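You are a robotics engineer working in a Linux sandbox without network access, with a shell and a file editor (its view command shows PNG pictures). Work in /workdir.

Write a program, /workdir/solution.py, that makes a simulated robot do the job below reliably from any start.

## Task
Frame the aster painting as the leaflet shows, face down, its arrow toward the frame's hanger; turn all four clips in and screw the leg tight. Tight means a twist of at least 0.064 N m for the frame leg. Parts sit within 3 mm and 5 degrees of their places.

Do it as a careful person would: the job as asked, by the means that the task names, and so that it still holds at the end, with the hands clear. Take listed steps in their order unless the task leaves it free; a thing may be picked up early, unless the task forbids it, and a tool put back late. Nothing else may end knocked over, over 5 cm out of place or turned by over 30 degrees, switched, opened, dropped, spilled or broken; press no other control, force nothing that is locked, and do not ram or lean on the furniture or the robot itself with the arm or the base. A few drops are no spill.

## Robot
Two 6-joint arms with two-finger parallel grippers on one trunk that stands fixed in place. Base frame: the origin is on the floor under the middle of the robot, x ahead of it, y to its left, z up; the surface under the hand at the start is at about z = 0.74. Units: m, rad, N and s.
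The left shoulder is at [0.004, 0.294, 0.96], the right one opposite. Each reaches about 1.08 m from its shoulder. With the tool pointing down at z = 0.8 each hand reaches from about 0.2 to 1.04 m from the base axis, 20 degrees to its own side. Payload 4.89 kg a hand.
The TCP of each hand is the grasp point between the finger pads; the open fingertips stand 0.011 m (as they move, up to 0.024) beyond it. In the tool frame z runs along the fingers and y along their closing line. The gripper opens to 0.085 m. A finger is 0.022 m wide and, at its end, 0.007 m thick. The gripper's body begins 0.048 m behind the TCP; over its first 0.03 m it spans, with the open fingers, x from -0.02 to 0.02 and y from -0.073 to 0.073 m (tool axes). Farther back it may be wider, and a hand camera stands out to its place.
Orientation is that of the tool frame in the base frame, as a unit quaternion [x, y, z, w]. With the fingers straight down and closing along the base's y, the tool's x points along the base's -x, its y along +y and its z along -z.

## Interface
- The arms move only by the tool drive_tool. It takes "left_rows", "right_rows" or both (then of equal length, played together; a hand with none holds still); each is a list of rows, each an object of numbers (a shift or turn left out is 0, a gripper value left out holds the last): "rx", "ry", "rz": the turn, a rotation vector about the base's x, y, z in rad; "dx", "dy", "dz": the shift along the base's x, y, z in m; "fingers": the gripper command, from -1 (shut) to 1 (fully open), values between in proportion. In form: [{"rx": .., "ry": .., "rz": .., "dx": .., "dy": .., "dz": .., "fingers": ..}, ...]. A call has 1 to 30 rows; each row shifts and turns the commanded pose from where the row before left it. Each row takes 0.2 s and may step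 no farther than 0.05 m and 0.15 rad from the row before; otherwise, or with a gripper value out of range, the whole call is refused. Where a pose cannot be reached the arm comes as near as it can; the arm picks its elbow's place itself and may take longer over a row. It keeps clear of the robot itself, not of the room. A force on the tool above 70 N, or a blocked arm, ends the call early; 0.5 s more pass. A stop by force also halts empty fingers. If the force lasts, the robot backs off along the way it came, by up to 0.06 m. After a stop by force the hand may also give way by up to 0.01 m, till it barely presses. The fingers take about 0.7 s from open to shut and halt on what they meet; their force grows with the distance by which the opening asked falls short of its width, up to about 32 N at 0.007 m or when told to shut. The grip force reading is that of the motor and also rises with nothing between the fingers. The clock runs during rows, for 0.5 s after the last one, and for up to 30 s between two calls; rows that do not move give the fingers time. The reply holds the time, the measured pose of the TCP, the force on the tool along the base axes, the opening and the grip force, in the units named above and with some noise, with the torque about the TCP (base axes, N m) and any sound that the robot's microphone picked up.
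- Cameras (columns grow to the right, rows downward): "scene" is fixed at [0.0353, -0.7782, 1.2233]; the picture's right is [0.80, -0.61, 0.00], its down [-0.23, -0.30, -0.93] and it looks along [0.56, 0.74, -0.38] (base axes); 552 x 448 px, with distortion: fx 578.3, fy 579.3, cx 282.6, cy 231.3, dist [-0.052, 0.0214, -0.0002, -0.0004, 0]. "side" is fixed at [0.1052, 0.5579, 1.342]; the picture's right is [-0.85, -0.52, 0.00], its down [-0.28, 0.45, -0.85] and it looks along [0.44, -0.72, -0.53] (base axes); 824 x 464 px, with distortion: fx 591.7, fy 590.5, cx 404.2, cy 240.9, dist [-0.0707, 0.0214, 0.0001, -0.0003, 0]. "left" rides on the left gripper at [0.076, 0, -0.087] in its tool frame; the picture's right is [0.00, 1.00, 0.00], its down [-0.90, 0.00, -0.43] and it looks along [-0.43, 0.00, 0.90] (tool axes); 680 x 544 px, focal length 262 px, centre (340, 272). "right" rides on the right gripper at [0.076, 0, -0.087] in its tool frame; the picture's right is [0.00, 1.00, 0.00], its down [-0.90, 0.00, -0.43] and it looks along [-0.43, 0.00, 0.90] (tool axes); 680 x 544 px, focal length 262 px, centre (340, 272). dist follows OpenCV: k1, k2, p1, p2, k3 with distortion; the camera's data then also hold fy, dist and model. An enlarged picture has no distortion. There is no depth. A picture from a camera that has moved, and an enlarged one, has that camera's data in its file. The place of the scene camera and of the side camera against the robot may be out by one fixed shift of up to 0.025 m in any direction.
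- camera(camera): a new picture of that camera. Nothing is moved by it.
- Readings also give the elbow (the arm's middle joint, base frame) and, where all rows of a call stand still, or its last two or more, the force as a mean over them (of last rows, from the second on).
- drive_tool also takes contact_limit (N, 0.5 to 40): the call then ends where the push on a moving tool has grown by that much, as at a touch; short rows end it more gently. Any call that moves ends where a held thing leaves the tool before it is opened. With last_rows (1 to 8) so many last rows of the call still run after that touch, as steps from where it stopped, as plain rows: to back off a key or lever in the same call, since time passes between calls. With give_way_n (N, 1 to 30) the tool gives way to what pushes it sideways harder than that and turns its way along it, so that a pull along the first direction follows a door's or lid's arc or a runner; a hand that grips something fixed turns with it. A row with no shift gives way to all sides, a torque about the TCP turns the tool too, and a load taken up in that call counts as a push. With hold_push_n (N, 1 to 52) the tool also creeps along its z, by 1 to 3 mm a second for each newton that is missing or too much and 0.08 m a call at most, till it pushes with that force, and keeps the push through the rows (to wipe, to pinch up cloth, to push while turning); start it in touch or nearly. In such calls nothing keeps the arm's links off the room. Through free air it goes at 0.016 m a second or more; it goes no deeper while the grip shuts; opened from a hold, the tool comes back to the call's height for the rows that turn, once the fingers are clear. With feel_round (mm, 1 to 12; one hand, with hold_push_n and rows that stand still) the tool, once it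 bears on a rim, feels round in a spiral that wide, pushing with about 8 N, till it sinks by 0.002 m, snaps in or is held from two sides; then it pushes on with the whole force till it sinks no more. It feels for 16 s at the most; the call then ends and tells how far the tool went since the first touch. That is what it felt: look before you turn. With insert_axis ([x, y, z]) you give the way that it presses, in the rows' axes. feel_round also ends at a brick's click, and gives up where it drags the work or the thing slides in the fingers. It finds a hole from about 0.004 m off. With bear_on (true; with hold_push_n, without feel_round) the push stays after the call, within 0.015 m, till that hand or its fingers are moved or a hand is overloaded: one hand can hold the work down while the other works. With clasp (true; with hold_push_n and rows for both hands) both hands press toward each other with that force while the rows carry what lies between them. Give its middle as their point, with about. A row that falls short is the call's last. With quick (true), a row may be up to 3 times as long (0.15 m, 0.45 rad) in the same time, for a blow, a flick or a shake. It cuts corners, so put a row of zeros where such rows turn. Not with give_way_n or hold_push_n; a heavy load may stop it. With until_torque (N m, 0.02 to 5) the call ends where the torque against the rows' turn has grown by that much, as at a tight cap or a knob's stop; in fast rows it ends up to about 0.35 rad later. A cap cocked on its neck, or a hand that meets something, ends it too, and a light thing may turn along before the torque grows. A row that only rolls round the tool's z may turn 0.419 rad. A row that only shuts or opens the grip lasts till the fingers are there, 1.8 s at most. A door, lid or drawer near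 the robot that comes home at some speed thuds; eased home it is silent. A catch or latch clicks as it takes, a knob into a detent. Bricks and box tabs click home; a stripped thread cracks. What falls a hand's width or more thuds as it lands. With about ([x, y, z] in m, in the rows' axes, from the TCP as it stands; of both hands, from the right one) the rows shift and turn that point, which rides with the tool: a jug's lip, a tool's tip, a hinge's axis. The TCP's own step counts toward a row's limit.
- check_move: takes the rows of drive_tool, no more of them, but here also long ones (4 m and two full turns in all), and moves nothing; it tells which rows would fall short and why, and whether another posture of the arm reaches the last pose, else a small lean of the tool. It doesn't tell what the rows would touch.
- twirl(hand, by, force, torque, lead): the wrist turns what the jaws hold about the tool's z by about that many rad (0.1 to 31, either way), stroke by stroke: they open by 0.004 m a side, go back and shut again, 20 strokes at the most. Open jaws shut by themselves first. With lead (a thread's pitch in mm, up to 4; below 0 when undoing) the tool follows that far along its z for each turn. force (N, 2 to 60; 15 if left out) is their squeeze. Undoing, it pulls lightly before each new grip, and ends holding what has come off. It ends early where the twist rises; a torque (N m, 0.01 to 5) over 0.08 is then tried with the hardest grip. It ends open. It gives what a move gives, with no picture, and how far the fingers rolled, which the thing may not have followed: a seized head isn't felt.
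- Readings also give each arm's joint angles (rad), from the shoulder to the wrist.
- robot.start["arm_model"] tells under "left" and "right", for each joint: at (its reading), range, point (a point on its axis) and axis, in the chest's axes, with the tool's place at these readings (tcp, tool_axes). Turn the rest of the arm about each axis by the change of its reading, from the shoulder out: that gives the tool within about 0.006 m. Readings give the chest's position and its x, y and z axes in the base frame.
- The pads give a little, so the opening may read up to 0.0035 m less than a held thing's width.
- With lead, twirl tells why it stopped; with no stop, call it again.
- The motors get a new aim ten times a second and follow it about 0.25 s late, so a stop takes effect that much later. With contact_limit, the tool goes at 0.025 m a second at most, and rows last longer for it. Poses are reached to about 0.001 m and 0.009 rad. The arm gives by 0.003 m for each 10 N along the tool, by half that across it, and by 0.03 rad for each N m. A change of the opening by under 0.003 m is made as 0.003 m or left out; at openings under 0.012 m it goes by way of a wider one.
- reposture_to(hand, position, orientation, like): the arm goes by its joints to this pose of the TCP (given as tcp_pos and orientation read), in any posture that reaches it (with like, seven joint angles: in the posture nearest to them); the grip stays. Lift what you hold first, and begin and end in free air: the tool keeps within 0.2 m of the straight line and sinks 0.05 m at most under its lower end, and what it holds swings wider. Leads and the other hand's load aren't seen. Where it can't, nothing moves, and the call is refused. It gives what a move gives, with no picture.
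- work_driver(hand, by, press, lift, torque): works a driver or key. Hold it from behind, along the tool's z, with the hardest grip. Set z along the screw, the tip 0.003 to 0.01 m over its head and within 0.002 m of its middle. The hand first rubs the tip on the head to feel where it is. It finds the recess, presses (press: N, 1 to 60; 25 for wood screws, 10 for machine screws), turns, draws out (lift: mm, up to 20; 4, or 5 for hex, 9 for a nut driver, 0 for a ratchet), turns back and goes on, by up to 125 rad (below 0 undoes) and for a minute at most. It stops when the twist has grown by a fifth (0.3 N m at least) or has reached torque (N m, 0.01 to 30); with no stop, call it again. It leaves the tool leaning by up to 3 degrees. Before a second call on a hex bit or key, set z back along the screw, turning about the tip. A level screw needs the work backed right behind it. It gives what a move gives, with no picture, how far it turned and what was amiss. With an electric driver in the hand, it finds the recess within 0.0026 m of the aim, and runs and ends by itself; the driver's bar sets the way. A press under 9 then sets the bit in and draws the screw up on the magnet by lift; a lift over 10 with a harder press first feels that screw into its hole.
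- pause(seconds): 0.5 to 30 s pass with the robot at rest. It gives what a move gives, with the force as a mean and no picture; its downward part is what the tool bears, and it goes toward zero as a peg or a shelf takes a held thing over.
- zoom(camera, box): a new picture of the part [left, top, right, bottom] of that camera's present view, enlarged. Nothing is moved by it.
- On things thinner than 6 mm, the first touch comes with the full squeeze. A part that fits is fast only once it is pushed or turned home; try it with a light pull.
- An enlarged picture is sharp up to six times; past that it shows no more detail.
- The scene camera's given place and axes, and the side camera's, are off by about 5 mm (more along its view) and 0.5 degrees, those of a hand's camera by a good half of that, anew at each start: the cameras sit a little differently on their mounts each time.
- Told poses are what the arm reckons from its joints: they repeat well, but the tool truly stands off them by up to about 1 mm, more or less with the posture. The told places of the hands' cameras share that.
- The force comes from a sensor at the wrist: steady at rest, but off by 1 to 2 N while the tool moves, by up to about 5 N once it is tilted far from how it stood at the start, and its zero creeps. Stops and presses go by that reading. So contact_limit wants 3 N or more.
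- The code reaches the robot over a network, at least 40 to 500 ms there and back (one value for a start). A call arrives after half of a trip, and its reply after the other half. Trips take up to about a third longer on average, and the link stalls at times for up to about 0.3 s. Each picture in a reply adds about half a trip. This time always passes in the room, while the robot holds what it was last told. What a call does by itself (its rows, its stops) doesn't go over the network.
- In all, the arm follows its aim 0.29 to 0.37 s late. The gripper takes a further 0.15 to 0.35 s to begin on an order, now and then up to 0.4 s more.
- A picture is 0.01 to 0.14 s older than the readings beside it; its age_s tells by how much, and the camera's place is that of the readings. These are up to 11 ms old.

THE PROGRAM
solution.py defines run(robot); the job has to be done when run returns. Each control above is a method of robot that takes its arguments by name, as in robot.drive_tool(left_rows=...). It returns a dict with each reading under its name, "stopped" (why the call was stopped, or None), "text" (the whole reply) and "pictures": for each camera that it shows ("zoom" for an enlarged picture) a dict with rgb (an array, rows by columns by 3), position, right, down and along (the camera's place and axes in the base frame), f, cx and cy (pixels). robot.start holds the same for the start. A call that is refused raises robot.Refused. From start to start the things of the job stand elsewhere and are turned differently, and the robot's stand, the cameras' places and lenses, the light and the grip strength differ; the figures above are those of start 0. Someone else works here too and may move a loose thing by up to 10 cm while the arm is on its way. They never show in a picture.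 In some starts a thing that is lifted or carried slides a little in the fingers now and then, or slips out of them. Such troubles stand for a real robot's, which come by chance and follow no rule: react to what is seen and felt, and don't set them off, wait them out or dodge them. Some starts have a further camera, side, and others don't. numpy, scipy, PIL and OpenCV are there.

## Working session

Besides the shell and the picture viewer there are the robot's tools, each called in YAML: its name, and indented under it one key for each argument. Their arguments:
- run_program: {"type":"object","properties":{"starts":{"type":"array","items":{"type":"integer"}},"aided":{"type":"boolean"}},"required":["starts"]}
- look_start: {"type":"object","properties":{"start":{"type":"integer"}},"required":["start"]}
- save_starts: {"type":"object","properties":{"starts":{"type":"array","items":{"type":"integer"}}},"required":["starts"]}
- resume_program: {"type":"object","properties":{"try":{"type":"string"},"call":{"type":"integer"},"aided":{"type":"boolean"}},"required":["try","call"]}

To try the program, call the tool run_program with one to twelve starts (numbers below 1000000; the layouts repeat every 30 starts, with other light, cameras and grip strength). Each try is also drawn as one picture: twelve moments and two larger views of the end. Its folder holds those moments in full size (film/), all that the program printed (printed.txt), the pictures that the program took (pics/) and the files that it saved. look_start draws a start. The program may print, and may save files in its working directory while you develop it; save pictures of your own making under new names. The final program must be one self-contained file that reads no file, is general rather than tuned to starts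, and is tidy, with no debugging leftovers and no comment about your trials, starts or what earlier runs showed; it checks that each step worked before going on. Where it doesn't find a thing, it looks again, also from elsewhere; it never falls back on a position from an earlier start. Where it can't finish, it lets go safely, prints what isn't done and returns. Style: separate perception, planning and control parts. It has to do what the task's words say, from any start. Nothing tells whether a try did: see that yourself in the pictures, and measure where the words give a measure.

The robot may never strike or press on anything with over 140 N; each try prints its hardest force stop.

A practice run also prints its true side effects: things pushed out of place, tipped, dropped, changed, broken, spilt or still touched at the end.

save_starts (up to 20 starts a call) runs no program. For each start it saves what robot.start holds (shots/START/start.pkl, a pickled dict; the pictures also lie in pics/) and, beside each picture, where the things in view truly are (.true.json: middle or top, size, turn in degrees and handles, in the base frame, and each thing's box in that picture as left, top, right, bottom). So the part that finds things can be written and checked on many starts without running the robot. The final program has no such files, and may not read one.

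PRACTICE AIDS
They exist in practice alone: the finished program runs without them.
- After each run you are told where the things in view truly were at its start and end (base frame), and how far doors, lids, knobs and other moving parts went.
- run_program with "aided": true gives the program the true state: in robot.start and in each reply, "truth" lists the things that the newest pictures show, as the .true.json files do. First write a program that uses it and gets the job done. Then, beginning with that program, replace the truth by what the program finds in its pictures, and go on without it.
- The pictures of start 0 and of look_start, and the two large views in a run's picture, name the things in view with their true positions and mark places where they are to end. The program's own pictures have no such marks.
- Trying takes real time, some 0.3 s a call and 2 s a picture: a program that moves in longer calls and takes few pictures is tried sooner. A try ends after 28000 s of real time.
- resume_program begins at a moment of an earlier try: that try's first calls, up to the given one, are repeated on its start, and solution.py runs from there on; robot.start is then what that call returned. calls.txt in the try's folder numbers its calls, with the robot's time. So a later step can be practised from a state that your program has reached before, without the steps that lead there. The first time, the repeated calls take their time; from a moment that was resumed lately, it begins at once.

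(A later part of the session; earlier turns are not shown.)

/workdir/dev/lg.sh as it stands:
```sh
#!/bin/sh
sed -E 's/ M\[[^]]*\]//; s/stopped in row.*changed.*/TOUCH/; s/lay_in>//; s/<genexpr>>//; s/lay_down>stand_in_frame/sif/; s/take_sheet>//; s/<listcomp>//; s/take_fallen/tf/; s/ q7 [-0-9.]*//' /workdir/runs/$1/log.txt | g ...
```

run_program:
  starts: [0,1,2,7,10,11]
  aided: true

```text
start 0: the program ran to its end; ended at 354 s after 166 calls; force stops 0; side effects: none; picture: runs/061_start0/film.png
truly, at the start (base frame, m): acrylic pane middle [0.395, -0.325, 0.799], turned -90.0 degrees; window mount middle [0.53, 0.155, 0.799], turned -90.0 degrees; aster painting middle [0.53, -0.325, 0.799], turned -90.0 degrees; frame backboard middle [0.391, 0.155, 0.799], turned -90.0 degrees; frame leg middle [0.36, -0.155, 0.788], turned -90.0 degrees; left turn clip middle [0.502, -0.002, 0.767], turned to 0.0 degrees (shut 0.0, open 90.0); far turn clip middle [0.558, -0.053, 0.767], turned to 0.0 degrees (shut 0.0, open 90.0); picture frame leaflet middle [0.768, -0.059, 0.873], turned -99.0 degrees; picture frame middle [0.5, -0.085, 0.757], turned -90.0 degrees; picture frame drawing board middle [0.47, -0.085, 0.75], turned -90.0 degrees; near turn clip middle [0.442, -0.133, 0.767], turned to 0.0 degrees (shut 0.0, open 90.0); right turn clip middle [0.498, -0.168, 0.767], turned to 0.0 degrees (shut 0.0, open 90.0)
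truly, at the end (base frame, m): acrylic pane middle [0.501, -0.084, 0.755], turned -90.0 degrees; window mount middle [0.468, 0.155, 0.749], turned -90.0 degrees; aster painting middle [0.53, -0.325, 0.799], turned -90.0 degrees; frame backboard middle [0.39, 0.155, 0.799], turned -90.0 degrees; frame leg middle [0.36, -0.155, 0.788], turned -90.0 degrees; right turn clip middle [0.498, -0.167, 0.767], turned to 0.0 degrees (shut 0.0, open 90.0); left turn clip middle [0.503, -0.001, 0.767], turned to 0.0 degrees (shut 0.0, open 90.0); near turn clip middle [0.442, -0.133, 0.767], turned to 0.0 degrees (shut 0.0, open 90.0); far turn clip middle [0.558, -0.053, 0.767], turned to 0.0 degrees (shut 0.0, open 90.0)
truly, parts that move: left turn clip turns from 0 (shut) to 90 (open) degrees: 0 at the start, 0 to 0 on the way, 0 at the end; far turn clip turns from 0 (shut) to 90 (open) degrees: 0 at the start, 0 to 0 on the way, 0 at the end; near turn clip turns from 0 (shut) to 90 (open) degrees: 0 at the start, 0 to 0 on the way, 0 at the end; right turn clip turns from 0 (shut) to 90 (open) degrees: 0 at the start, 0 to 0 on the way, 0 at the end
pane call 64 [-54.  -1.  -7.] 10
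The pane has slipped.
mount call 138 [-61.  -1. -11.] 0
The mount has slipped.
Stopped: dev: no more surveys. Not done: laying in the mount, laying in the painting, laying in the backboard, turning the clips in, screwing the leg on.

start 1: the program ran to its end; ended at 187 s after 93 calls; force stops 0; side effects: none; picture: runs/061_start1/film.png
truly, at the start (base frame, m): acrylic pane middle [0.345, -0.275, 0.799], turned -90.0 degrees; window mount middle [0.48, 0.205, 0.799], turned -90.0 degrees; aster painting middle [0.48, -0.275, 0.799], turned -90.0 degrees; frame backboard middle [0.341, 0.205, 0.799], turned -90.0 degrees; frame leg middle [0.31, -0.105, 0.788], turned -90.0 degrees; picture frame leaflet middle [0.709, 0.033, 0.873], turned -90.0 degrees; left turn clip middle [0.452, 0.048, 0.767], turned to 0.0 degrees (shut 0.0, open 90.0); far turn clip middle [0.508, -0.003, 0.767], turned to 0.0 degrees (shut 0.0, open 90.0); picture frame middle [0.45, -0.035, 0.757], turned -90.0 degrees; picture frame drawing board middle [0.42, -0.035, 0.75], turned -90.0 degrees; right turn clip middle [0.448, -0.118, 0.767], turned to 0.0 degrees (shut 0.0, open 90.0); near turn clip middle [0.392, -0.083, 0.767], turned to 0.0 degrees (shut 0.0, open 90.0)
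truly, at the end (base frame, m): 
truly, parts that move: left turn clip turns from 0 (shut) to 90 (open) degrees: 0 at the start, 0 to 0 on the way, 0 at the end; far turn clip turns from 0 (shut) to 90 (open) degrees: 0 at the start, 0 to 0 on the way, 0 at the end; right turn clip turns from 0 (shut) to 90 (open) degrees: 0 at the start, 0 to 0 on the way, 0 at the end; near turn clip turns from 0 (shut) to 90 (open) degrees: 0 at the start, 0 to 0 on the way, 0 at the end
pane call 64 [61. -1. -5.] 173
The pane has slipped.
Stopped: dev: no more surveys. Not done: laying in the pane, laying in the mount, laying in the painting, laying in the backboard, turning the clips in, screwing the leg on.

start 2: the program ran to its end; ended at 654 s after 272 calls; force stops 0; side effects: none; picture: runs/061_start2/film.png
truly, at the start (base frame, m): acrylic pane middle [0.295, -0.225, 0.799], turned -90.0 degrees; window mount middle [0.43, 0.255, 0.799], turned -90.0 degrees; aster painting middle [0.43, -0.225, 0.799], turned -90.0 degrees; frame backboard middle [0.291, 0.255, 0.799], turned -90.0 degrees; frame leg middle [0.26, -0.055, 0.788], turned -90.0 degrees; picture frame leaflet middle [0.663, 0.143, 0.873], turned -94.0 degrees; left turn clip middle [0.402, 0.098, 0.767], turned to 0.0 degrees (shut 0.0, open 90.0); right turn clip middle [0.398, -0.068, 0.767], turned to 0.0 degrees (shut 0.0, open 90.0); far turn clip middle [0.458, 0.047, 0.767], turned to 0.0 degrees (shut 0.0, open 90.0); near turn clip middle [0.342, -0.033, 0.767], turned to 0.0 degrees (shut 0.0, open 90.0); picture frame middle [0.4, 0.015, 0.757], turned -90.0 degrees; picture frame drawing board middle [0.37, 0.015, 0.75], turned -90.0 degrees
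truly, at the end (base frame, m): acrylic pane middle [0.401, 0.013, 0.755], turned -90.0 degrees; window mount middle [0.401, 0.013, 0.757], turned -90.0 degrees; aster painting middle [0.4, 0.013, 0.759], turned -90.0 degrees; frame backboard middle [0.239, 0.241, 0.754], turned -90.0 degrees; frame leg middle [0.26, -0.055, 0.788], turned -90.0 degrees; right turn clip middle [0.398, -0.07, 0.767], turned to 0.0 degrees (shut 0.0, open 90.0); left turn clip middle [0.403, 0.096, 0.767], turned to 0.0 degrees (shut 0.0, open 90.0); near turn clip middle [0.343, -0.035, 0.767], turned to 0.0 degrees (shut 0.0, open 90.0); picture frame leaflet middle [0.663, 0.143, 0.873], turned -94.0 degrees; far turn clip middle [0.459, 0.045, 0.767], turned to 0.0 degrees (shut 0.0, open 90.0)
truly, parts that move: left turn clip turns from 0 (shut) to 90 (open) degrees: 0 at the start, 0 to 0 on the way, 0 at the end; right turn clip turns from 0 (shut) to 90 (open) degrees: 0 at the start, 0 to 0 on the way, 0 at the end; far turn clip turns from 0 (shut) to 90 (open) degrees: 0 at the start, 0 to 0 on the way, 0 at the end; near turn clip turns from 0 (shut) to 90 (open) degrees: 0 at the start, 0 to 0 on the way, 0 at the end
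mount call 96 [-55.  -1.  -5.] 7
The mount has slipped.
painting call 172 [-55.  -1.  -5.] 7
The painting has slipped.
backboard call 244 [-56. -14.  -6.] 175
The backboard has slipped.
Stopped: dev: no more surveys. Not done: laying in the backboard, turning the clips in, screwing the leg on.

start 7: the program ran to its end; ended at 175 s after 89 calls; force stops 0; side effects: none; picture: runs/061_start7/film.png
truly, at the start (base frame, m): acrylic pane middle [0.395, -0.225, 0.799], turned -90.0 degrees; window mount middle [0.53, 0.255, 0.799], turned -90.0 degrees; aster painting middle [0.53, -0.225, 0.799], turned -90.0 degrees; frame backboard middle [0.391, 0.255, 0.799], turned -90.0 degrees; frame leg middle [0.36, -0.055, 0.788], turned -90.0 degrees; left turn clip middle [0.502, 0.098, 0.767], turned to 0.0 degrees (shut 0.0, open 90.0); far turn clip middle [0.558, 0.047, 0.767], turned to 0.0 degrees (shut 0.0, open 90.0); picture frame middle [0.5, 0.015, 0.757], turned -90.0 degrees; picture frame drawing board middle [0.47, 0.015, 0.75], turned -90.0 degrees; right turn clip middle [0.498, -0.068, 0.767], turned to 0.0 degrees (shut 0.0, open 90.0); near turn clip middle [0.442, -0.033, 0.767], turned to 0.0 degrees (shut 0.0, open 90.0); picture frame leaflet middle [0.784, -0.068, 0.873], turned -78.0 degrees
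truly, at the end (base frame, m): acrylic pane middle [0.424, -0.225, 0.758], turned -90.0 degrees; window mount middle [0.53, 0.255, 0.799], turned -90.0 degrees; aster painting middle [0.53, -0.225, 0.799], turned -90.0 degrees; frame backboard middle [0.39, 0.255, 0.799], turned -90.0 degrees; frame leg middle [0.36, -0.055, 0.788], turned -90.0 degrees; left turn clip middle [0.502, 0.098, 0.767], turned to 0.0 degrees (shut 0.0, open 90.0); right turn clip middle [0.497, -0.068, 0.767], turned to 0.0 degrees (shut 0.0, open 90.0); near turn clip middle [0.442, -0.033, 0.767], turned to 0.0 degrees (shut 0.0, open 90.0); far turn clip middle [0.558, 0.046, 0.767], turned to 0.0 degrees (shut 0.0, open 90.0)
truly, parts that move: left turn clip turns from 0 (shut) to 90 (open) degrees: 0 at the start, 0 to 0 on the way, 0 at the end; far turn clip turns from 0 (shut) to 90 (open) degrees: 0 at the start, 0 to 0 on the way, 0 at the end; right turn clip turns from 0 (shut) to 90 (open) degrees: 0 at the start, 0 to 0 on the way, 0 at the end; near turn clip turns from 0 (shut) to 90 (open) degrees: 0 at the start, 0 to 0 on the way, 0 at the end
pane call 64 [55.  1. -5.] 173
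The pane has slipped.
Stopped: the right hand can't reach [ 0.367 -0.225  0.8  ]. Not done: laying in the pane, laying in the mount, laying in the painting, laying in the backboard, turning the clips in, screwing the leg on.

start 10: the program ran to its end; ended at 437 s after 209 calls; force stops 0; side effects: none; picture: runs/061_start10/film.png
truly, at the start (base frame, m): acrylic pane middle [0.345, -0.325, 0.799], turned -90.0 degrees; window mount middle [0.48, 0.155, 0.799], turned -90.0 degrees; aster painting middle [0.48, -0.325, 0.799], turned -90.0 degrees; frame backboard middle [0.341, 0.155, 0.799], turned -90.0 degrees; frame leg middle [0.31, -0.155, 0.788], turned -90.0 degrees; left turn clip middle [0.452, -0.002, 0.767], turned to 0.0 degrees (shut 0.0, open 90.0); far turn clip middle [0.508, -0.053, 0.767], turned to 0.0 degrees (shut 0.0, open 90.0); picture frame leaflet middle [0.731, -0.086, 0.873], turned -90.0 degrees; picture frame middle [0.45, -0.085, 0.757], turned -90.0 degrees; picture frame drawing board middle [0.42, -0.085, 0.75], turned -90.0 degrees; near turn clip middle [0.392, -0.133, 0.767], turned to 0.0 degrees (shut 0.0, open 90.0); right turn clip middle [0.448, -0.168, 0.767], turned to 0.0 degrees (shut 0.0, open 90.0)
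truly, at the end (base frame, m): acrylic pane middle [0.451, -0.087, 0.755], turned -90.0 degrees; window mount middle [0.451, -0.087, 0.757], turned -90.0 degrees; aster painting middle [0.541, -0.326, 0.749], turned -90.0 degrees; frame backboard middle [0.34, 0.155, 0.799], turned -90.0 degrees; frame leg middle [0.31, -0.155, 0.788], turned -90.0 degrees; right turn clip middle [0.448, -0.17, 0.767], turned to 0.0 degrees (shut 0.0, open 90.0); left turn clip middle [0.453, -0.004, 0.767], turned to 0.0 degrees (shut 0.0, open 90.0); near turn clip middle [0.393, -0.136, 0.767], turned to 0.0 degrees (shut 0.0, open 90.0); far turn clip middle [0.509, -0.055, 0.767], turned to 0.0 degrees (shut 0.0, open 90.0)
truly, parts that move: left turn clip turns from 0 (shut) to 90 (open) degrees: 0 at the start, 0 to 0 on the way, 0 at the end; far turn clip turns from 0 (shut) to 90 (open) degrees: 0 at the start, 0 to 0 on the way, 0 at the end; near turn clip turns from 0 (shut) to 90 (open) degrees: 0 at the start, 0 to 0 on the way, 0 at the end; right turn clip turns from 0 (shut) to 90 (open) degrees: 0 at the start, 0 to 0 on the way, 0 at the end
mount call 96 [ 0.  1. 39.] 90
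The mount has slipped.
mount call 107 [-55.   1.  -5.] 7
The mount has slipped.
painting call 181 [ 61.  -0. -11.] 180
The painting has slipped.
Stopped: dev: no more surveys. Not done: laying in the painting, laying in the backboard, turning the clips in, screwing the leg on.

start 11: the program ran to its end; ended at 791 s after 326 calls; force stops 0; side effects: none; picture: runs/061_start11/film.png
truly, at the start (base frame, m): acrylic pane middle [0.395, -0.125, 0.799], turned -90.0 degrees; window mount middle [0.53, 0.355, 0.799], turned -90.0 degrees; aster painting middle [0.53, -0.125, 0.799], turned -90.0 degrees; frame backboard middle [0.391, 0.355, 0.799], turned -90.0 degrees; frame leg middle [0.36, 0.045, 0.788], turned -90.0 degrees; right turn clip middle [0.498, 0.032, 0.767], turned to 0.0 degrees (shut 0.0, open 90.0); near turn clip middle [0.442, 0.067, 0.767], turned to 0.0 degrees (shut 0.0, open 90.0); picture frame middle [0.5, 0.115, 0.757], turned -90.0 degrees; far turn clip middle [0.558, 0.147, 0.767], turned to 0.0 degrees (shut 0.0, open 90.0); picture frame drawing board middle [0.47, 0.115, 0.75], turned -90.0 degrees; left turn clip middle [0.502, 0.198, 0.767], turned to 0.0 degrees (shut 0.0, open 90.0); picture frame leaflet middle [0.78, 0.174, 0.873], turned -83.0 degrees
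truly, at the end (base frame, m): acrylic pane middle [0.501, 0.115, 0.755], turned -90.0 degrees; window mount middle [0.502, 0.115, 0.757], turned -90.0 degrees; aster painting middle [0.502, 0.115, 0.759], turned -90.0 degrees; frame backboard middle [0.501, 0.115, 0.764], turned -90.0 degrees; frame leg middle [0.36, 0.045, 0.788], turned -90.0 degrees; right turn clip middle [0.498, 0.032, 0.767], turned to 0.0 degrees (shut 0.0, open 90.0); left turn clip middle [0.504, 0.198, 0.767], turned to 0.0 degrees (shut 0.0, open 90.0); near turn clip middle [0.443, 0.066, 0.767], turned to 0.0 degrees (shut 0.0, open 90.0); far turn clip middle [0.559, 0.146, 0.767], turned to 0.0 degrees (shut 0.0, open 90.0)
truly, parts that move: right turn clip turns from 0 (shut) to 90 (open) degrees: 0 at the start, 0 to 0 on the way, 0 at the end; near turn clip turns from 0 (shut) to 90 (open) degrees: 0 at the start, 0 to 0 on the way, 0 at the end; far turn clip turns from 0 (shut) to 90 (open) degrees: 0 at the start, 0 to 0 on the way, 0 at the end; left turn clip turns from 0 (shut) to 90 (open) degrees: 0 at the start, 0 to 0 on the way, 0 at the end
mount call 97 [ 0. -0. 39.] 90
The mount has slipped.
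mount call 108 [-55.  -0.  -5.] 7
The mount has slipped.
painting call 183 [-1. -2. 39.] 90
The painting has slipped.
painting call 194 [-57.  -2.  -5.] 7
The painting has slipped.
backboard call 264 [-46.  -4.  -5.] 175
The backboard has slipped.
The painting is framed, the clips are turned in and the leg is tight.
```

```bash
cd /workdir; for x in "061_start1 65" "061_start7 65" "061_start2 245"; do set -- $x; echo == $1; dev/lg.sh $1 | awk -v n=$2 '$1==n{f=1} f' | grep -v "survey\|inspect\|fit_standing\|measure_stand\|see_clips\|fit_wooden" | head -32; done; grep -h "^8[0-9] .*take_fallen drive" runs/061_start7/log.txt | cut -c1-600
```

```text
== 061_start1
65 take_standing drive r t132 p[ 347.3 -198.5  932.9] F[0.1, -0.1, 0.3] gap 84.8/0
      T acrylic pane [0.405, -0.275, 0.755] -90.0 173
73 tf>free_edge drive r t144 p[ 425.1 -218.4  963.1] F[0.0, -0.3, 0.3] gap 84.8/0
75 tf>free_edge drive r t147 p[ 344.3 -198.   933.5] F[0.3, 0.2, 0.4] gap 84.8/0
    = fit_fallen P([ 404.1 -273.6  757.4] x[-0.993 -0.003  0.116] z[ 0.116 -0.009  0.993])
    = drawing_over [[ 0.3724 -0.2737  0.7611], [-0.0327 -0.     -0.    ]]
77 tf>free_edge drive r t151 p[ 371.5 -273.9  798.9] F[0.6, 0.3, 0.9] gap 0.0/29
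78 tf>free_edge drive r t155 p[ 372.7 -273.4  783.4] F[0.0, 0.0, 0.2] gap 0.0/29 || TOUCH
79 tf>free_edge drive r t157 p[ 372.4 -274.3  778.5] F[0.6, 0.0, 0.4] gap 0.0/29
    = height None
86 tf>free_edge drive r t170 p[ 424.4 -218.2  963.7] F[0.3, 0.0, 0.3] gap 85.2/0
88 tf>free_edge drive r t173 p[ 344.1 -198.7  933.3] F[1.1, 0.1, 0.0] gap 85.2/0
    = fit_fallen P([ 405.  -273.4  751.5] x[-1.     0.003  0.022] z[ 0.022 -0.002  1.   ])
    = drawing_over [[ 0.373  -0.2733  0.7522], [-0.0333 -0.     -0.    ]]
90 tf>free_edge drive r t177 p[ 372.9 -272.9  798.7] F[0.4, 0.2, 0.2] gap 0.0/32
91 tf>free_edge drive r t181 p[ 372.6 -273.1  778. ] F[0.4, 0.2, 0.2] gap 0.0/31
    = height None
92 withdraw>park drive l t183 p[ 423.5  316.1 1047.8] F[0.2, 0.6, 0.4] gap 85.2/0
93 withdraw>park drive r t187 p[ 424.3 -383.7 1047.9] F[0.4, 0.5, 0.4] gap 0.0/32
== 061_start7
65 take_standing drive r t130 p[ 397.2 -150.   932.9] F[0.0, 0.1, -0.5] gap 85.1/0
      T acrylic pane [0.449, -0.224, 0.755] -90.0 173
73 tf>free_edge drive r t142 p[ 474.4 -169.3  963.8] F[-0.4, -0.3, -0.5] gap 85.1/0
75 tf>free_edge drive r t144 p[ 394.3 -149.1  933.1] F[-0.1, -0.4, -0.4] gap 85.1/0
    = fit_fallen P([ 448.1 -224.8  758.6] x[-0.992 -0.003  0.125] z[ 0.125 -0.002  0.992])
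    = drawing_over [[ 0.4164 -0.2249  0.7626], [-0.0271 -0.     -0.    ]]
77 tf>free_edge drive r t149 p[ 415.8 -225.1  799.4] F[-0.3, 0.0, -0.1] gap 0.0/29
78 tf>free_edge drive r t152 p[ 416.  -224.9  785. ] F[1.2, -0.8, 0.4] gap 0.0/29 || TOUCH
79 tf>free_edge drive r t154 p[ 416.1 -224.9  785. ] F[0.5, -0.5, 0.6] gap 0.0/30 || TOUCH
    = height 0.7613
80 tf>free_edge drive r t158 p[ 390.1 -225.5  786. ] F[2.0, 0.1, 3.2] gap 0.0/27
81 tf>free_edge drive r t161 p[ 473.9 -168.6  962. ] F[-0.9, -0.2, -0.4] gap 85.1/0
      T acrylic pane [0.424, -0.225, 0.758] -90.0 170
83 tf>free_edge drive r t163 p[ 393.9 -149.7  933.1] F[-0.3, -0.2, -0.4] gap 85.1/0
    = fit_fallen P([ 422.9 -225.6  760.3] x[-0.987 -0.003  0.163] z[ 0.163 -0.009  0.987])
    = drawing_over [[ 0.3913 -0.2257  0.7655], [-0.0021 -0.     -0.    ]]
    = read_face [pane, P([ 422.9 -225.6  760.3] x[-0.987 -0.003  0.163] z[ 0.163 -0.009  0.987])]
85 tf drive r t167 p[ 366.6 -224.6  844. ] F[1.1, -0.7, -0.1] gap 24.3/0 || right hand out of reach, approached as far as the arm can: row 7 (row 7: the arm would meet the robot's body; short by 0.008
86 tf drive r t168 p[ 367.  -224.6  843.2] F[0.9, -0.4, -0.7] gap 24.3/0 || right hand out of reach, approached as far as the arm can: row 1 (row 1: the arm would meet the robot's body; short by 0.022
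87 tf drive r t169 p[ 367.  -224.6  843.2] F[1.1, -0.3, -0.6] gap 24.3/0 || right hand out of reach, approached as far as the arm can: row 1 (row 1: the arm would meet the robot's body; short by 0.022
88 withdraw>park drive l t171 p[ 467.7  363.6 1048.5] F[0.2, 0.9, -0.3] gap 84.7/0
89 withdraw>park drive r t175 p[ 467.8 -336.6 1049. ] F[-0.4, -0.2, -0.5] gap 24.3/0
== 061_start2
245 take_standing drive l t602 p[293.1 178.6 933.4] F[0.1, -0.4, 0.0] gap 85.1/0
      T frame backboard [0.239, 0.241, 0.754] -90.0 175
255 tf>free_edge drive l t621 p[375.4 199.  962.5] F[0.0, -0.2, 0.4] gap 85.1/0
257 tf>free_edge drive l t624 p[296.3 179.4 934. ] F[0.1, 0.1, 0.3] gap 85.1/0
    = fit_fallen None
267 tf>free_edge drive l t644 p[375.1 199.2 963.7] F[0.0, -0.4, 0.2] gap 85.1/0
269 tf>free_edge drive l t647 p[295.6 178.6 933. ] F[0.0, 0.0, 0.1] gap 85.1/0
    = fit_fallen None
271 withdraw>park drive l t652 p[ 372.1  366.3 1048. ] F[0.0, -0.1, -0.1] gap 85.1/0
272 withdraw>park drive r t654 p[ 372.8 -334.  1048.3] F[0.0, 0.0, -1.0] gap 85.1/0
85 lay_in>take_sheet>take_fallen drive r t167 p[ 366.6 -224.6  844. ] F[1.1, -0.7, -0.1] M[0.1, 0.06, 0.06] gap 24.3/0 q7 -1.3 || right hand out of reach, approached as far as the arm can: row 7 (row 7: the arm would meet the robot's body; short by 0.008 m and 0.0 rad)
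86 lay_in>take_sheet>take_fallen drive r t168 p[ 367.  -224.6  843.2] F[0.9, -0.4, -0.7] M[0.07, 0.0, 0.04] gap 24.3/0 q7 -1.3 || right hand out of reach, approached as far as the arm can: row 1 (row 1: the arm would meet the robot's body; short by 0.022 m and 0.0 rad)
87 lay_in>take_sheet>take_fallen drive r t169 p[ 367.  -224.6  843.2] F[1.1, -0.3, -0.6] M[0.05, 0.03, 0.04] gap 24.3/0 q7 -1.3 || right hand out of reach, approached as far as the arm can: row 1 (row 1: the arm would meet the robot's body; short by 0.022 m and 0.0 rad)
```

```bash
cd /workdir; for x in "061_start0 65" "061_start11 265"; do set -- $x; echo == $1; dev/lg.sh $1 | awk -v n=$2 '$1==n{f=1} f' | grep -v "survey\|inspect\|fit_standing\|measure_stand\|see_clips\|fit_wooden" | sed -n 9,36p; done
```

```text
== 061_start0
79 tf>free_edge drive r t156 p[ 377.6 -323.8  785. ] F[0.3, 0.5, 1.8] gap 0.0/24 || TOUCH
    = height 0.7613
80 tf>free_edge drive r t161 p[ 400.8 -323.7  785.8] F[-2.9, 0.5, 5.2] gap 0.0/22
81 tf>free_edge drive r t164 p[ 475.8 -268.3  961.4] F[0.2, 0.8, -0.8] gap 84.7/0
      T acrylic pane [0.363, -0.325, 0.757] -90.0 10
83 tf>free_edge drive r t166 p[ 395.4 -247.8  933.3] F[0.5, 0.6, 0.1] gap 84.7/0
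    = fit_fallen P([ 363.2 -323.6  759.2] x[ 0.986 -0.006  0.168] z[-0.168 -0.009  0.986])
    = drawing_over [[ 0.3947 -0.3238  0.7646], [ 0.0058 -0.      0.    ]]
85 tf>free_edge drive r t170 p[ 393.6 -323.7  798.7] F[-0.2, 0.7, 0.3] gap 0.0/26
86 tf>free_edge drive r t173 p[ 395.2 -323.5  785.9] F[0.5, 0.7, 0.7] gap 0.0/22 || TOUCH
87 tf>free_edge drive r t174 p[ 395.3 -323.5  785.9] F[0.1, 1.0, 0.7] gap 0.0/22 || TOUCH
    = height 0.7622
88 tf>free_edge drive r t177 p[ 400.7 -323.9  785.8] F[-1.5, 0.7, 3.5] gap 0.0/22
89 tf>free_edge drive r t180 p[ 475.6 -267.4  961.6] F[-0.3, 0.4, -0.9] gap 84.7/0
      T acrylic pane [0.367, -0.325, 0.758] -90.0 10
91 tf>free_edge drive r t182 p[ 396.1 -248.5  932.7] F[0.3, 0.4, -0.6] gap 84.7/0
    = fit_fallen P([ 367.6 -324.2  759.8] x[ 0.987 -0.005  0.161] z[-0.161 -0.009  0.987])
    = drawing_over [[ 0.3992 -0.3244  0.765 ], [ 0.0013 -0.      0.    ]]
    = read_face [pane, P([ 367.6 -324.2  759.8] x[ 0.987 -0.005  0.161] z[-0.161 -0.009  0.987])]
93 tf drive r t187 p[ 423.  -323.8  799.2] F[0.9, 1.8, 0.9] gap 24.3/0
94 tf drive r t189 p[ 422.8 -323.7  780. ] F[0.6, 2.0, 0.9] gap 24.3/0
95 tf drive r t190 p[ 412.5 -322.9  779.6] F[1.6, 1.7, 1.0] gap 24.3/0
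96 tf drive r t192 p[ 412.7 -322.8  781.4] F[1.6, 2.8, 7.1] gap 16.0/32
97 tf drive r t197 p[ 412.1 -323.4  881.9] F[0.4, 1.5, -0.3] gap 2.1/25
98 tf drive r t198 p[ 412.1 -323.4  881.8] F[0.5, 1.7, 0.0] gap 2.1/26
99 tf drive r t200 p[ 365.9 -324.4  879.4] F[0.5, 0.6, -0.2] gap 2.1/25
100 tf drive r t204 p[ 366.6 -324.4  858.9] F[0.4, 0.5, 0.3] gap 2.1/26 || TOUCH
101 tf drive r t206 p[ 366.4 -324.4  858.9] F[0.1, 0.6, 0.6] gap 2.1/26 || TOUCH
== 061_start11
281 tf>free_edge drive l t676 p[379.7 351.3 786.5] F[0.0, 0.6, 1.0] gap 0.0/19 || TOUCH
    = height 0.7628
282 tf>free_edge drive l t680 p[398.3 351.2 786.9] F[-2.0, 1.2, 3.1] gap 0.0/14
283 tf>free_edge drive l t682 p[475.9 299.6 961.3] F[-0.8, 0.7, -0.8] gap 84.8/0
      T frame backboard [0.366, 0.351, 0.756] -89.0 174
285 tf>free_edge drive l t686 p[394.4 279.8 932.3] F[-0.2, 0.7, 0.0] gap 84.8/0
    = fit_fallen P([365.  351.3 760.8] x[0.995 0.022 0.1  ] z[-0.1    0.     0.995])
    = drawing_over [[0.3968 0.352  0.764 ], [0.0027 0.     0.    ]]
    = read_face [backboard, None]
287 tf drive l t690 p[420.4 377.3 799.9] F[-1.8, 0.9, 0.6] gap 24.8/0
288 tf drive l t693 p[420.4 377.2 779.4] F[-1.9, 0.8, 0.7] gap 24.8/0
289 tf drive l t694 p[408.7 376.8 779.5] F[-1.2, 1.3, 0.1] gap 24.8/0
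290 tf drive l t696 p[409.4 376.8 780.7] F[-0.9, 1.5, 6.6] gap 17.2/24
291 tf drive l t702 p[408.2 376.8 881.9] F[-1.6, 0.5, -0.4] gap 2.7/20
292 tf drive l t703 p[408.2 376.8 881.9] F[-2.1, 1.0, -0.3] gap 2.7/19
293 tf drive l t705 p[365.3 376.9 878.8] F[-0.2, 0.6, -0.5] gap 2.7/20
294 tf drive l t709 p[365.8 376.9 863.3] F[-0.5, 0.5, 1.2] gap 2.7/20 || TOUCH
295 tf drive l t710 p[365.4 376.9 863.3] F[-0.2, 0.9, 0.9] gap 2.7/19 || TOUCH
296 tf drive l t713 p[365.4 376.9 863.3] F[-0.7, 0.5, 0.4] gap 14.8/0
297 tf drive l t715 p[365.1 376.3 827.1] F[0.0, 0.5, 0.5] gap 14.8/0
298 tf drive l t717 p[365.2 376.3 827.1] F[0.2, 0.5, -0.1] gap 2.7/19
299 tf drive l t719 p[364.9 376.4 847.2] F[0.0, 0.5, -0.9] gap 2.7/19
300 sif>see_frame>go_over>carry drive l t723 p[487.3 136.6 901.3] F[-0.8, 0.6, -0.2] gap 2.7/19
      T frame backboard [0.503, 0.118, 0.873] -58.0 90
302 sif>go_over>carry drive l t726 p[487.4 136.7 901.3] F[-1.0, 1.1, -0.4] gap 2.7/19
303 sif drive l t733 p[487.  136.8 857. ] F[0.0, 0.6, -0.3] gap 2.7/19
304 sif drive l t737 p[487.5 136.4 838.9] F[-0.7, 0.8, 0.6] gap 2.7/19 || TOUCH
305 sif drive l t739 p[487.1 136.7 838.6] F[0.4, 0.7, 0.5] gap 2.7/19 || TOUCH
```

```bash
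cd /workdir; ls; cat build.sh; wc -l src/*.py tmp/solution_052.py; diff -r src tmp/src_052 | head -400
```

```text
__pycache__
build.sh
dev
mont.py
pics
runs
shots
solution.py
src
start0
tab.py
tmp
#!/bin/sh
# build.sh final | build.sh dev [extra.py]
cd /workdir
if [ "$1" = final ]; then cat src/[0-9]*.py > solution.py; else cat src/[0-9]*.py $2 dev/wrap.py > solution.py; fi
python3 -m py_compile solution.py && wc -l solution.py
   138 src/00_head.py
   499 src/10_perception.py
   212 src/20_planning.py
   159 src/30_control.py
   481 src/40_job.py
  1395 tmp/solution_052.py
  2884 total
diff -r src/10_perception.py tmp/src_052/10_perception.py
446,465d445
< def fit_fallen(views, holder):
<     """The upper face of a sheet that lies with a long edge on a holder, x uphill, or None."""
<     def fit_from(side, overlap):
<         corner = holder.at([-side * HOLDER_SIZE[0] / 2, 0, 0.002])
<         uphill = unit(side * (SHEET_SIZE[0] - overlap) * holder.x + STAND_HEIGHT * Z)
<         guess = Pose(corner + (overlap - SHEET_SIZE[0] / 2) * uphill,
<                      axes_from(uphill, Z - uphill[2] * uphill))
< 
<         def outline(numbers, view):
<             return *outline_of(guess.nudged(numbers), SHEET_SIZE), view.camera
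< 
<         numbers, support = fit_outline(views, outline, (0.01, 0.01, 0.004, 0.01, 0.04, 0.05),
<                                        (0.008, 0.004, 0.002), colour_changes, 0.015)
<         return np.nansum(support), guess.nudged(numbers)
< 
<     fits = [fit_from(side, overlap) for side in (-1, 1) for overlap in np.arange(4) * 0.01 + 0.005]
<     support, face = max(fits, key=lambda fit: fit[0])
<     return face if support > 2.5 else None
< 
< 
diff -r src/20_planning.py tmp/src_052/20_planning.py
12d11
< OVERHANG = 0.014            # of a fallen sheet over its holder: room for a finger under its edge
161,182d159
< 
< 
< def drawing_over(face, holder):
<     """Where to press on a fallen sheet, and the shift that makes it overhang its holder."""
<     across = either_way(holder.x, face.x)
<     edge = face.at([SHEET_SIZE[0] / 2, 0, 0])
<     overhang = (edge - holder.origin) @ across - HOLDER_SIZE[0] / 2
<     return edge - 0.019 * face.x, (OVERHANG - overhang) * across
< 
< 
< def pinching(face, gripping, opening, board):
<     """The tool's poses before and round a fallen sheet's overhanging edge, one finger under it.
< 
<     `gripping` gives the place along the edge and the camera's side.
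<     """
<     edge = face.at([SHEET_SIZE[0] / 2, face.local(gripping.origin)[1], 0])
<     level = unit(face.x * [1, 1, 0])
<     finger, _, pad_normal = (turn(np.cross(level, Z), LEAN) @ axes_from(level, Z)).T
<     tip = np.append(edge[:2], board.origin[2] + 0.005) - 0.007 * level
<     pose = Pose(tip + opening / 2 * pad_normal + fingertip(opening) * finger,
<                 axes_from(either_way(face.y, gripping.x), -finger))
<     return pose.shifted(0.011 * level), pose
diff -r src/40_job.py tmp/src_052/40_job.py
11c11
<         self.holders = {}       # of each sheet that is not yet in the frame, y as the sheet's own
---
>         self.holders = {}       # the holder of each sheet that still stands
178a179
>         self.holders = {}
180c181
<             kind, sheet = self.inspect(self.hand_for(holder.origin), holder)
---
>             kind, _ = self.inspect(self.hand_for(holder.origin), holder)
182,183c183
<                 self.holders[kind] = Pose.level(holder.origin,
<                                                 heading(either_way(holder.y, sheet.y)) - 90)
---
>                 self.holders[kind] = holder
194c194
<                 taken = self.take_sheet(kind)
---
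>                 taken = self.take_standing(kind)
207,208c207,208
<     def take_sheet(self, kind):
<         """Take a sheet from its holder; returns the hand and its pose in the sheet's axes."""
---
>     def take_standing(self, kind):
>         """Draw a sheet out of its holder; returns the hand and its pose in the sheet's axes."""
214,218d213
<         grip = (self.take_standing(hand, kind, camera_side, clips)
<                 or self.take_fallen(hand, kind, camera_side, clips))
<         return grip and (hand, grip)
< 
<     def take_standing(self, hand, kind, camera_side, clips):
223,235d217
<         self.holders[kind] = holder
<         sheet = upright_in(holder, sheet, symmetric=kind in SYMMETRIC, frame=self.frame)
<         grip = sheet_grip(kind, sheet, camera_side, clips)
<         return grip if self.pick(hand, sheet.carrying(grip), THICKNESS[kind]) else None
< 
<     def take_fallen(self, hand, kind, camera_side, clips):
<         """Take up a sheet that has toppled and lies with an edge on its holder."""
<         holder = self.holders[kind]
<         view, face = self.free_edge(hand, holder, camera_side)
<         found, sheet = read_face(view, face) if face else (None, None)
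<         if found != kind:
<             return None
<         sheet = sheet or Pose(face.origin, axes_from(np.cross(face.z, holder.y), -face.z))
238,271c220
<         standing = sheet.carrying(grip).shifted(-0.03 * either_way(holder.x, face.x))
< 
<         # Pinched at its edge and raised, the sheet swings in between the fingers.
<         opening = THICKNESS[kind] + GRIP_PLAY
<         before, round_edge = pinching(face, standing, opening, self.board)
<         self.go(hand, before.shifted(0.02 * Z), opening=opening, tolerance=0.001)
<         hand.feel(before, step=0.004)
<         hand.follow([round_edge], step=0.004)
<         hand.open(0.0)
<         hand.rise(SHEET_SIZE[0], step=0.005)
<         if not hand.grip(THICKNESS[kind]):
<             return None
<         hand.move(standing.shifted((GRIP_DEPTH + 0.005) * Z), step=0.01)
<         hand.feel(standing, force=7)
<         hand.grip_deeper(hand.pose.origin[2] - standing.origin[2])
<         hand.rise(STAND_HEIGHT + 0.008, step=0.008)
<         return grip
< 
<     def free_edge(self, hand, holder, camera_side):
<         """Draw a fallen sheet on till it overhangs its holder; returns a view, and its upper face."""
<         for _ in range(4):
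<             views = [self.look_from(hand, pose) for pose in (
<                 facing_holder(holder, hand.easy, from_behind=True), over_stand(holder, camera_side))]
<             face = fit_fallen(views, holder)
<             if face is None:
<                 break
<             spot, shift = drawing_over(face, holder)
<             if np.linalg.norm(shift) < 0.004:
<                 return views[-1], face
<             top = self.board.origin[2] + STAND_HEIGHT
<             if hand.height_under(spot, camera_side, top - 0.006, top + 0.015) is None:
<                 break       # it lies flat
<             hand.drag([hand.pose.shifted(shift)], step=0.002)
<         return None, None
---
>         return (hand, grip) if self.pick(hand, sheet.carrying(grip), THICKNESS[kind]) else None
```

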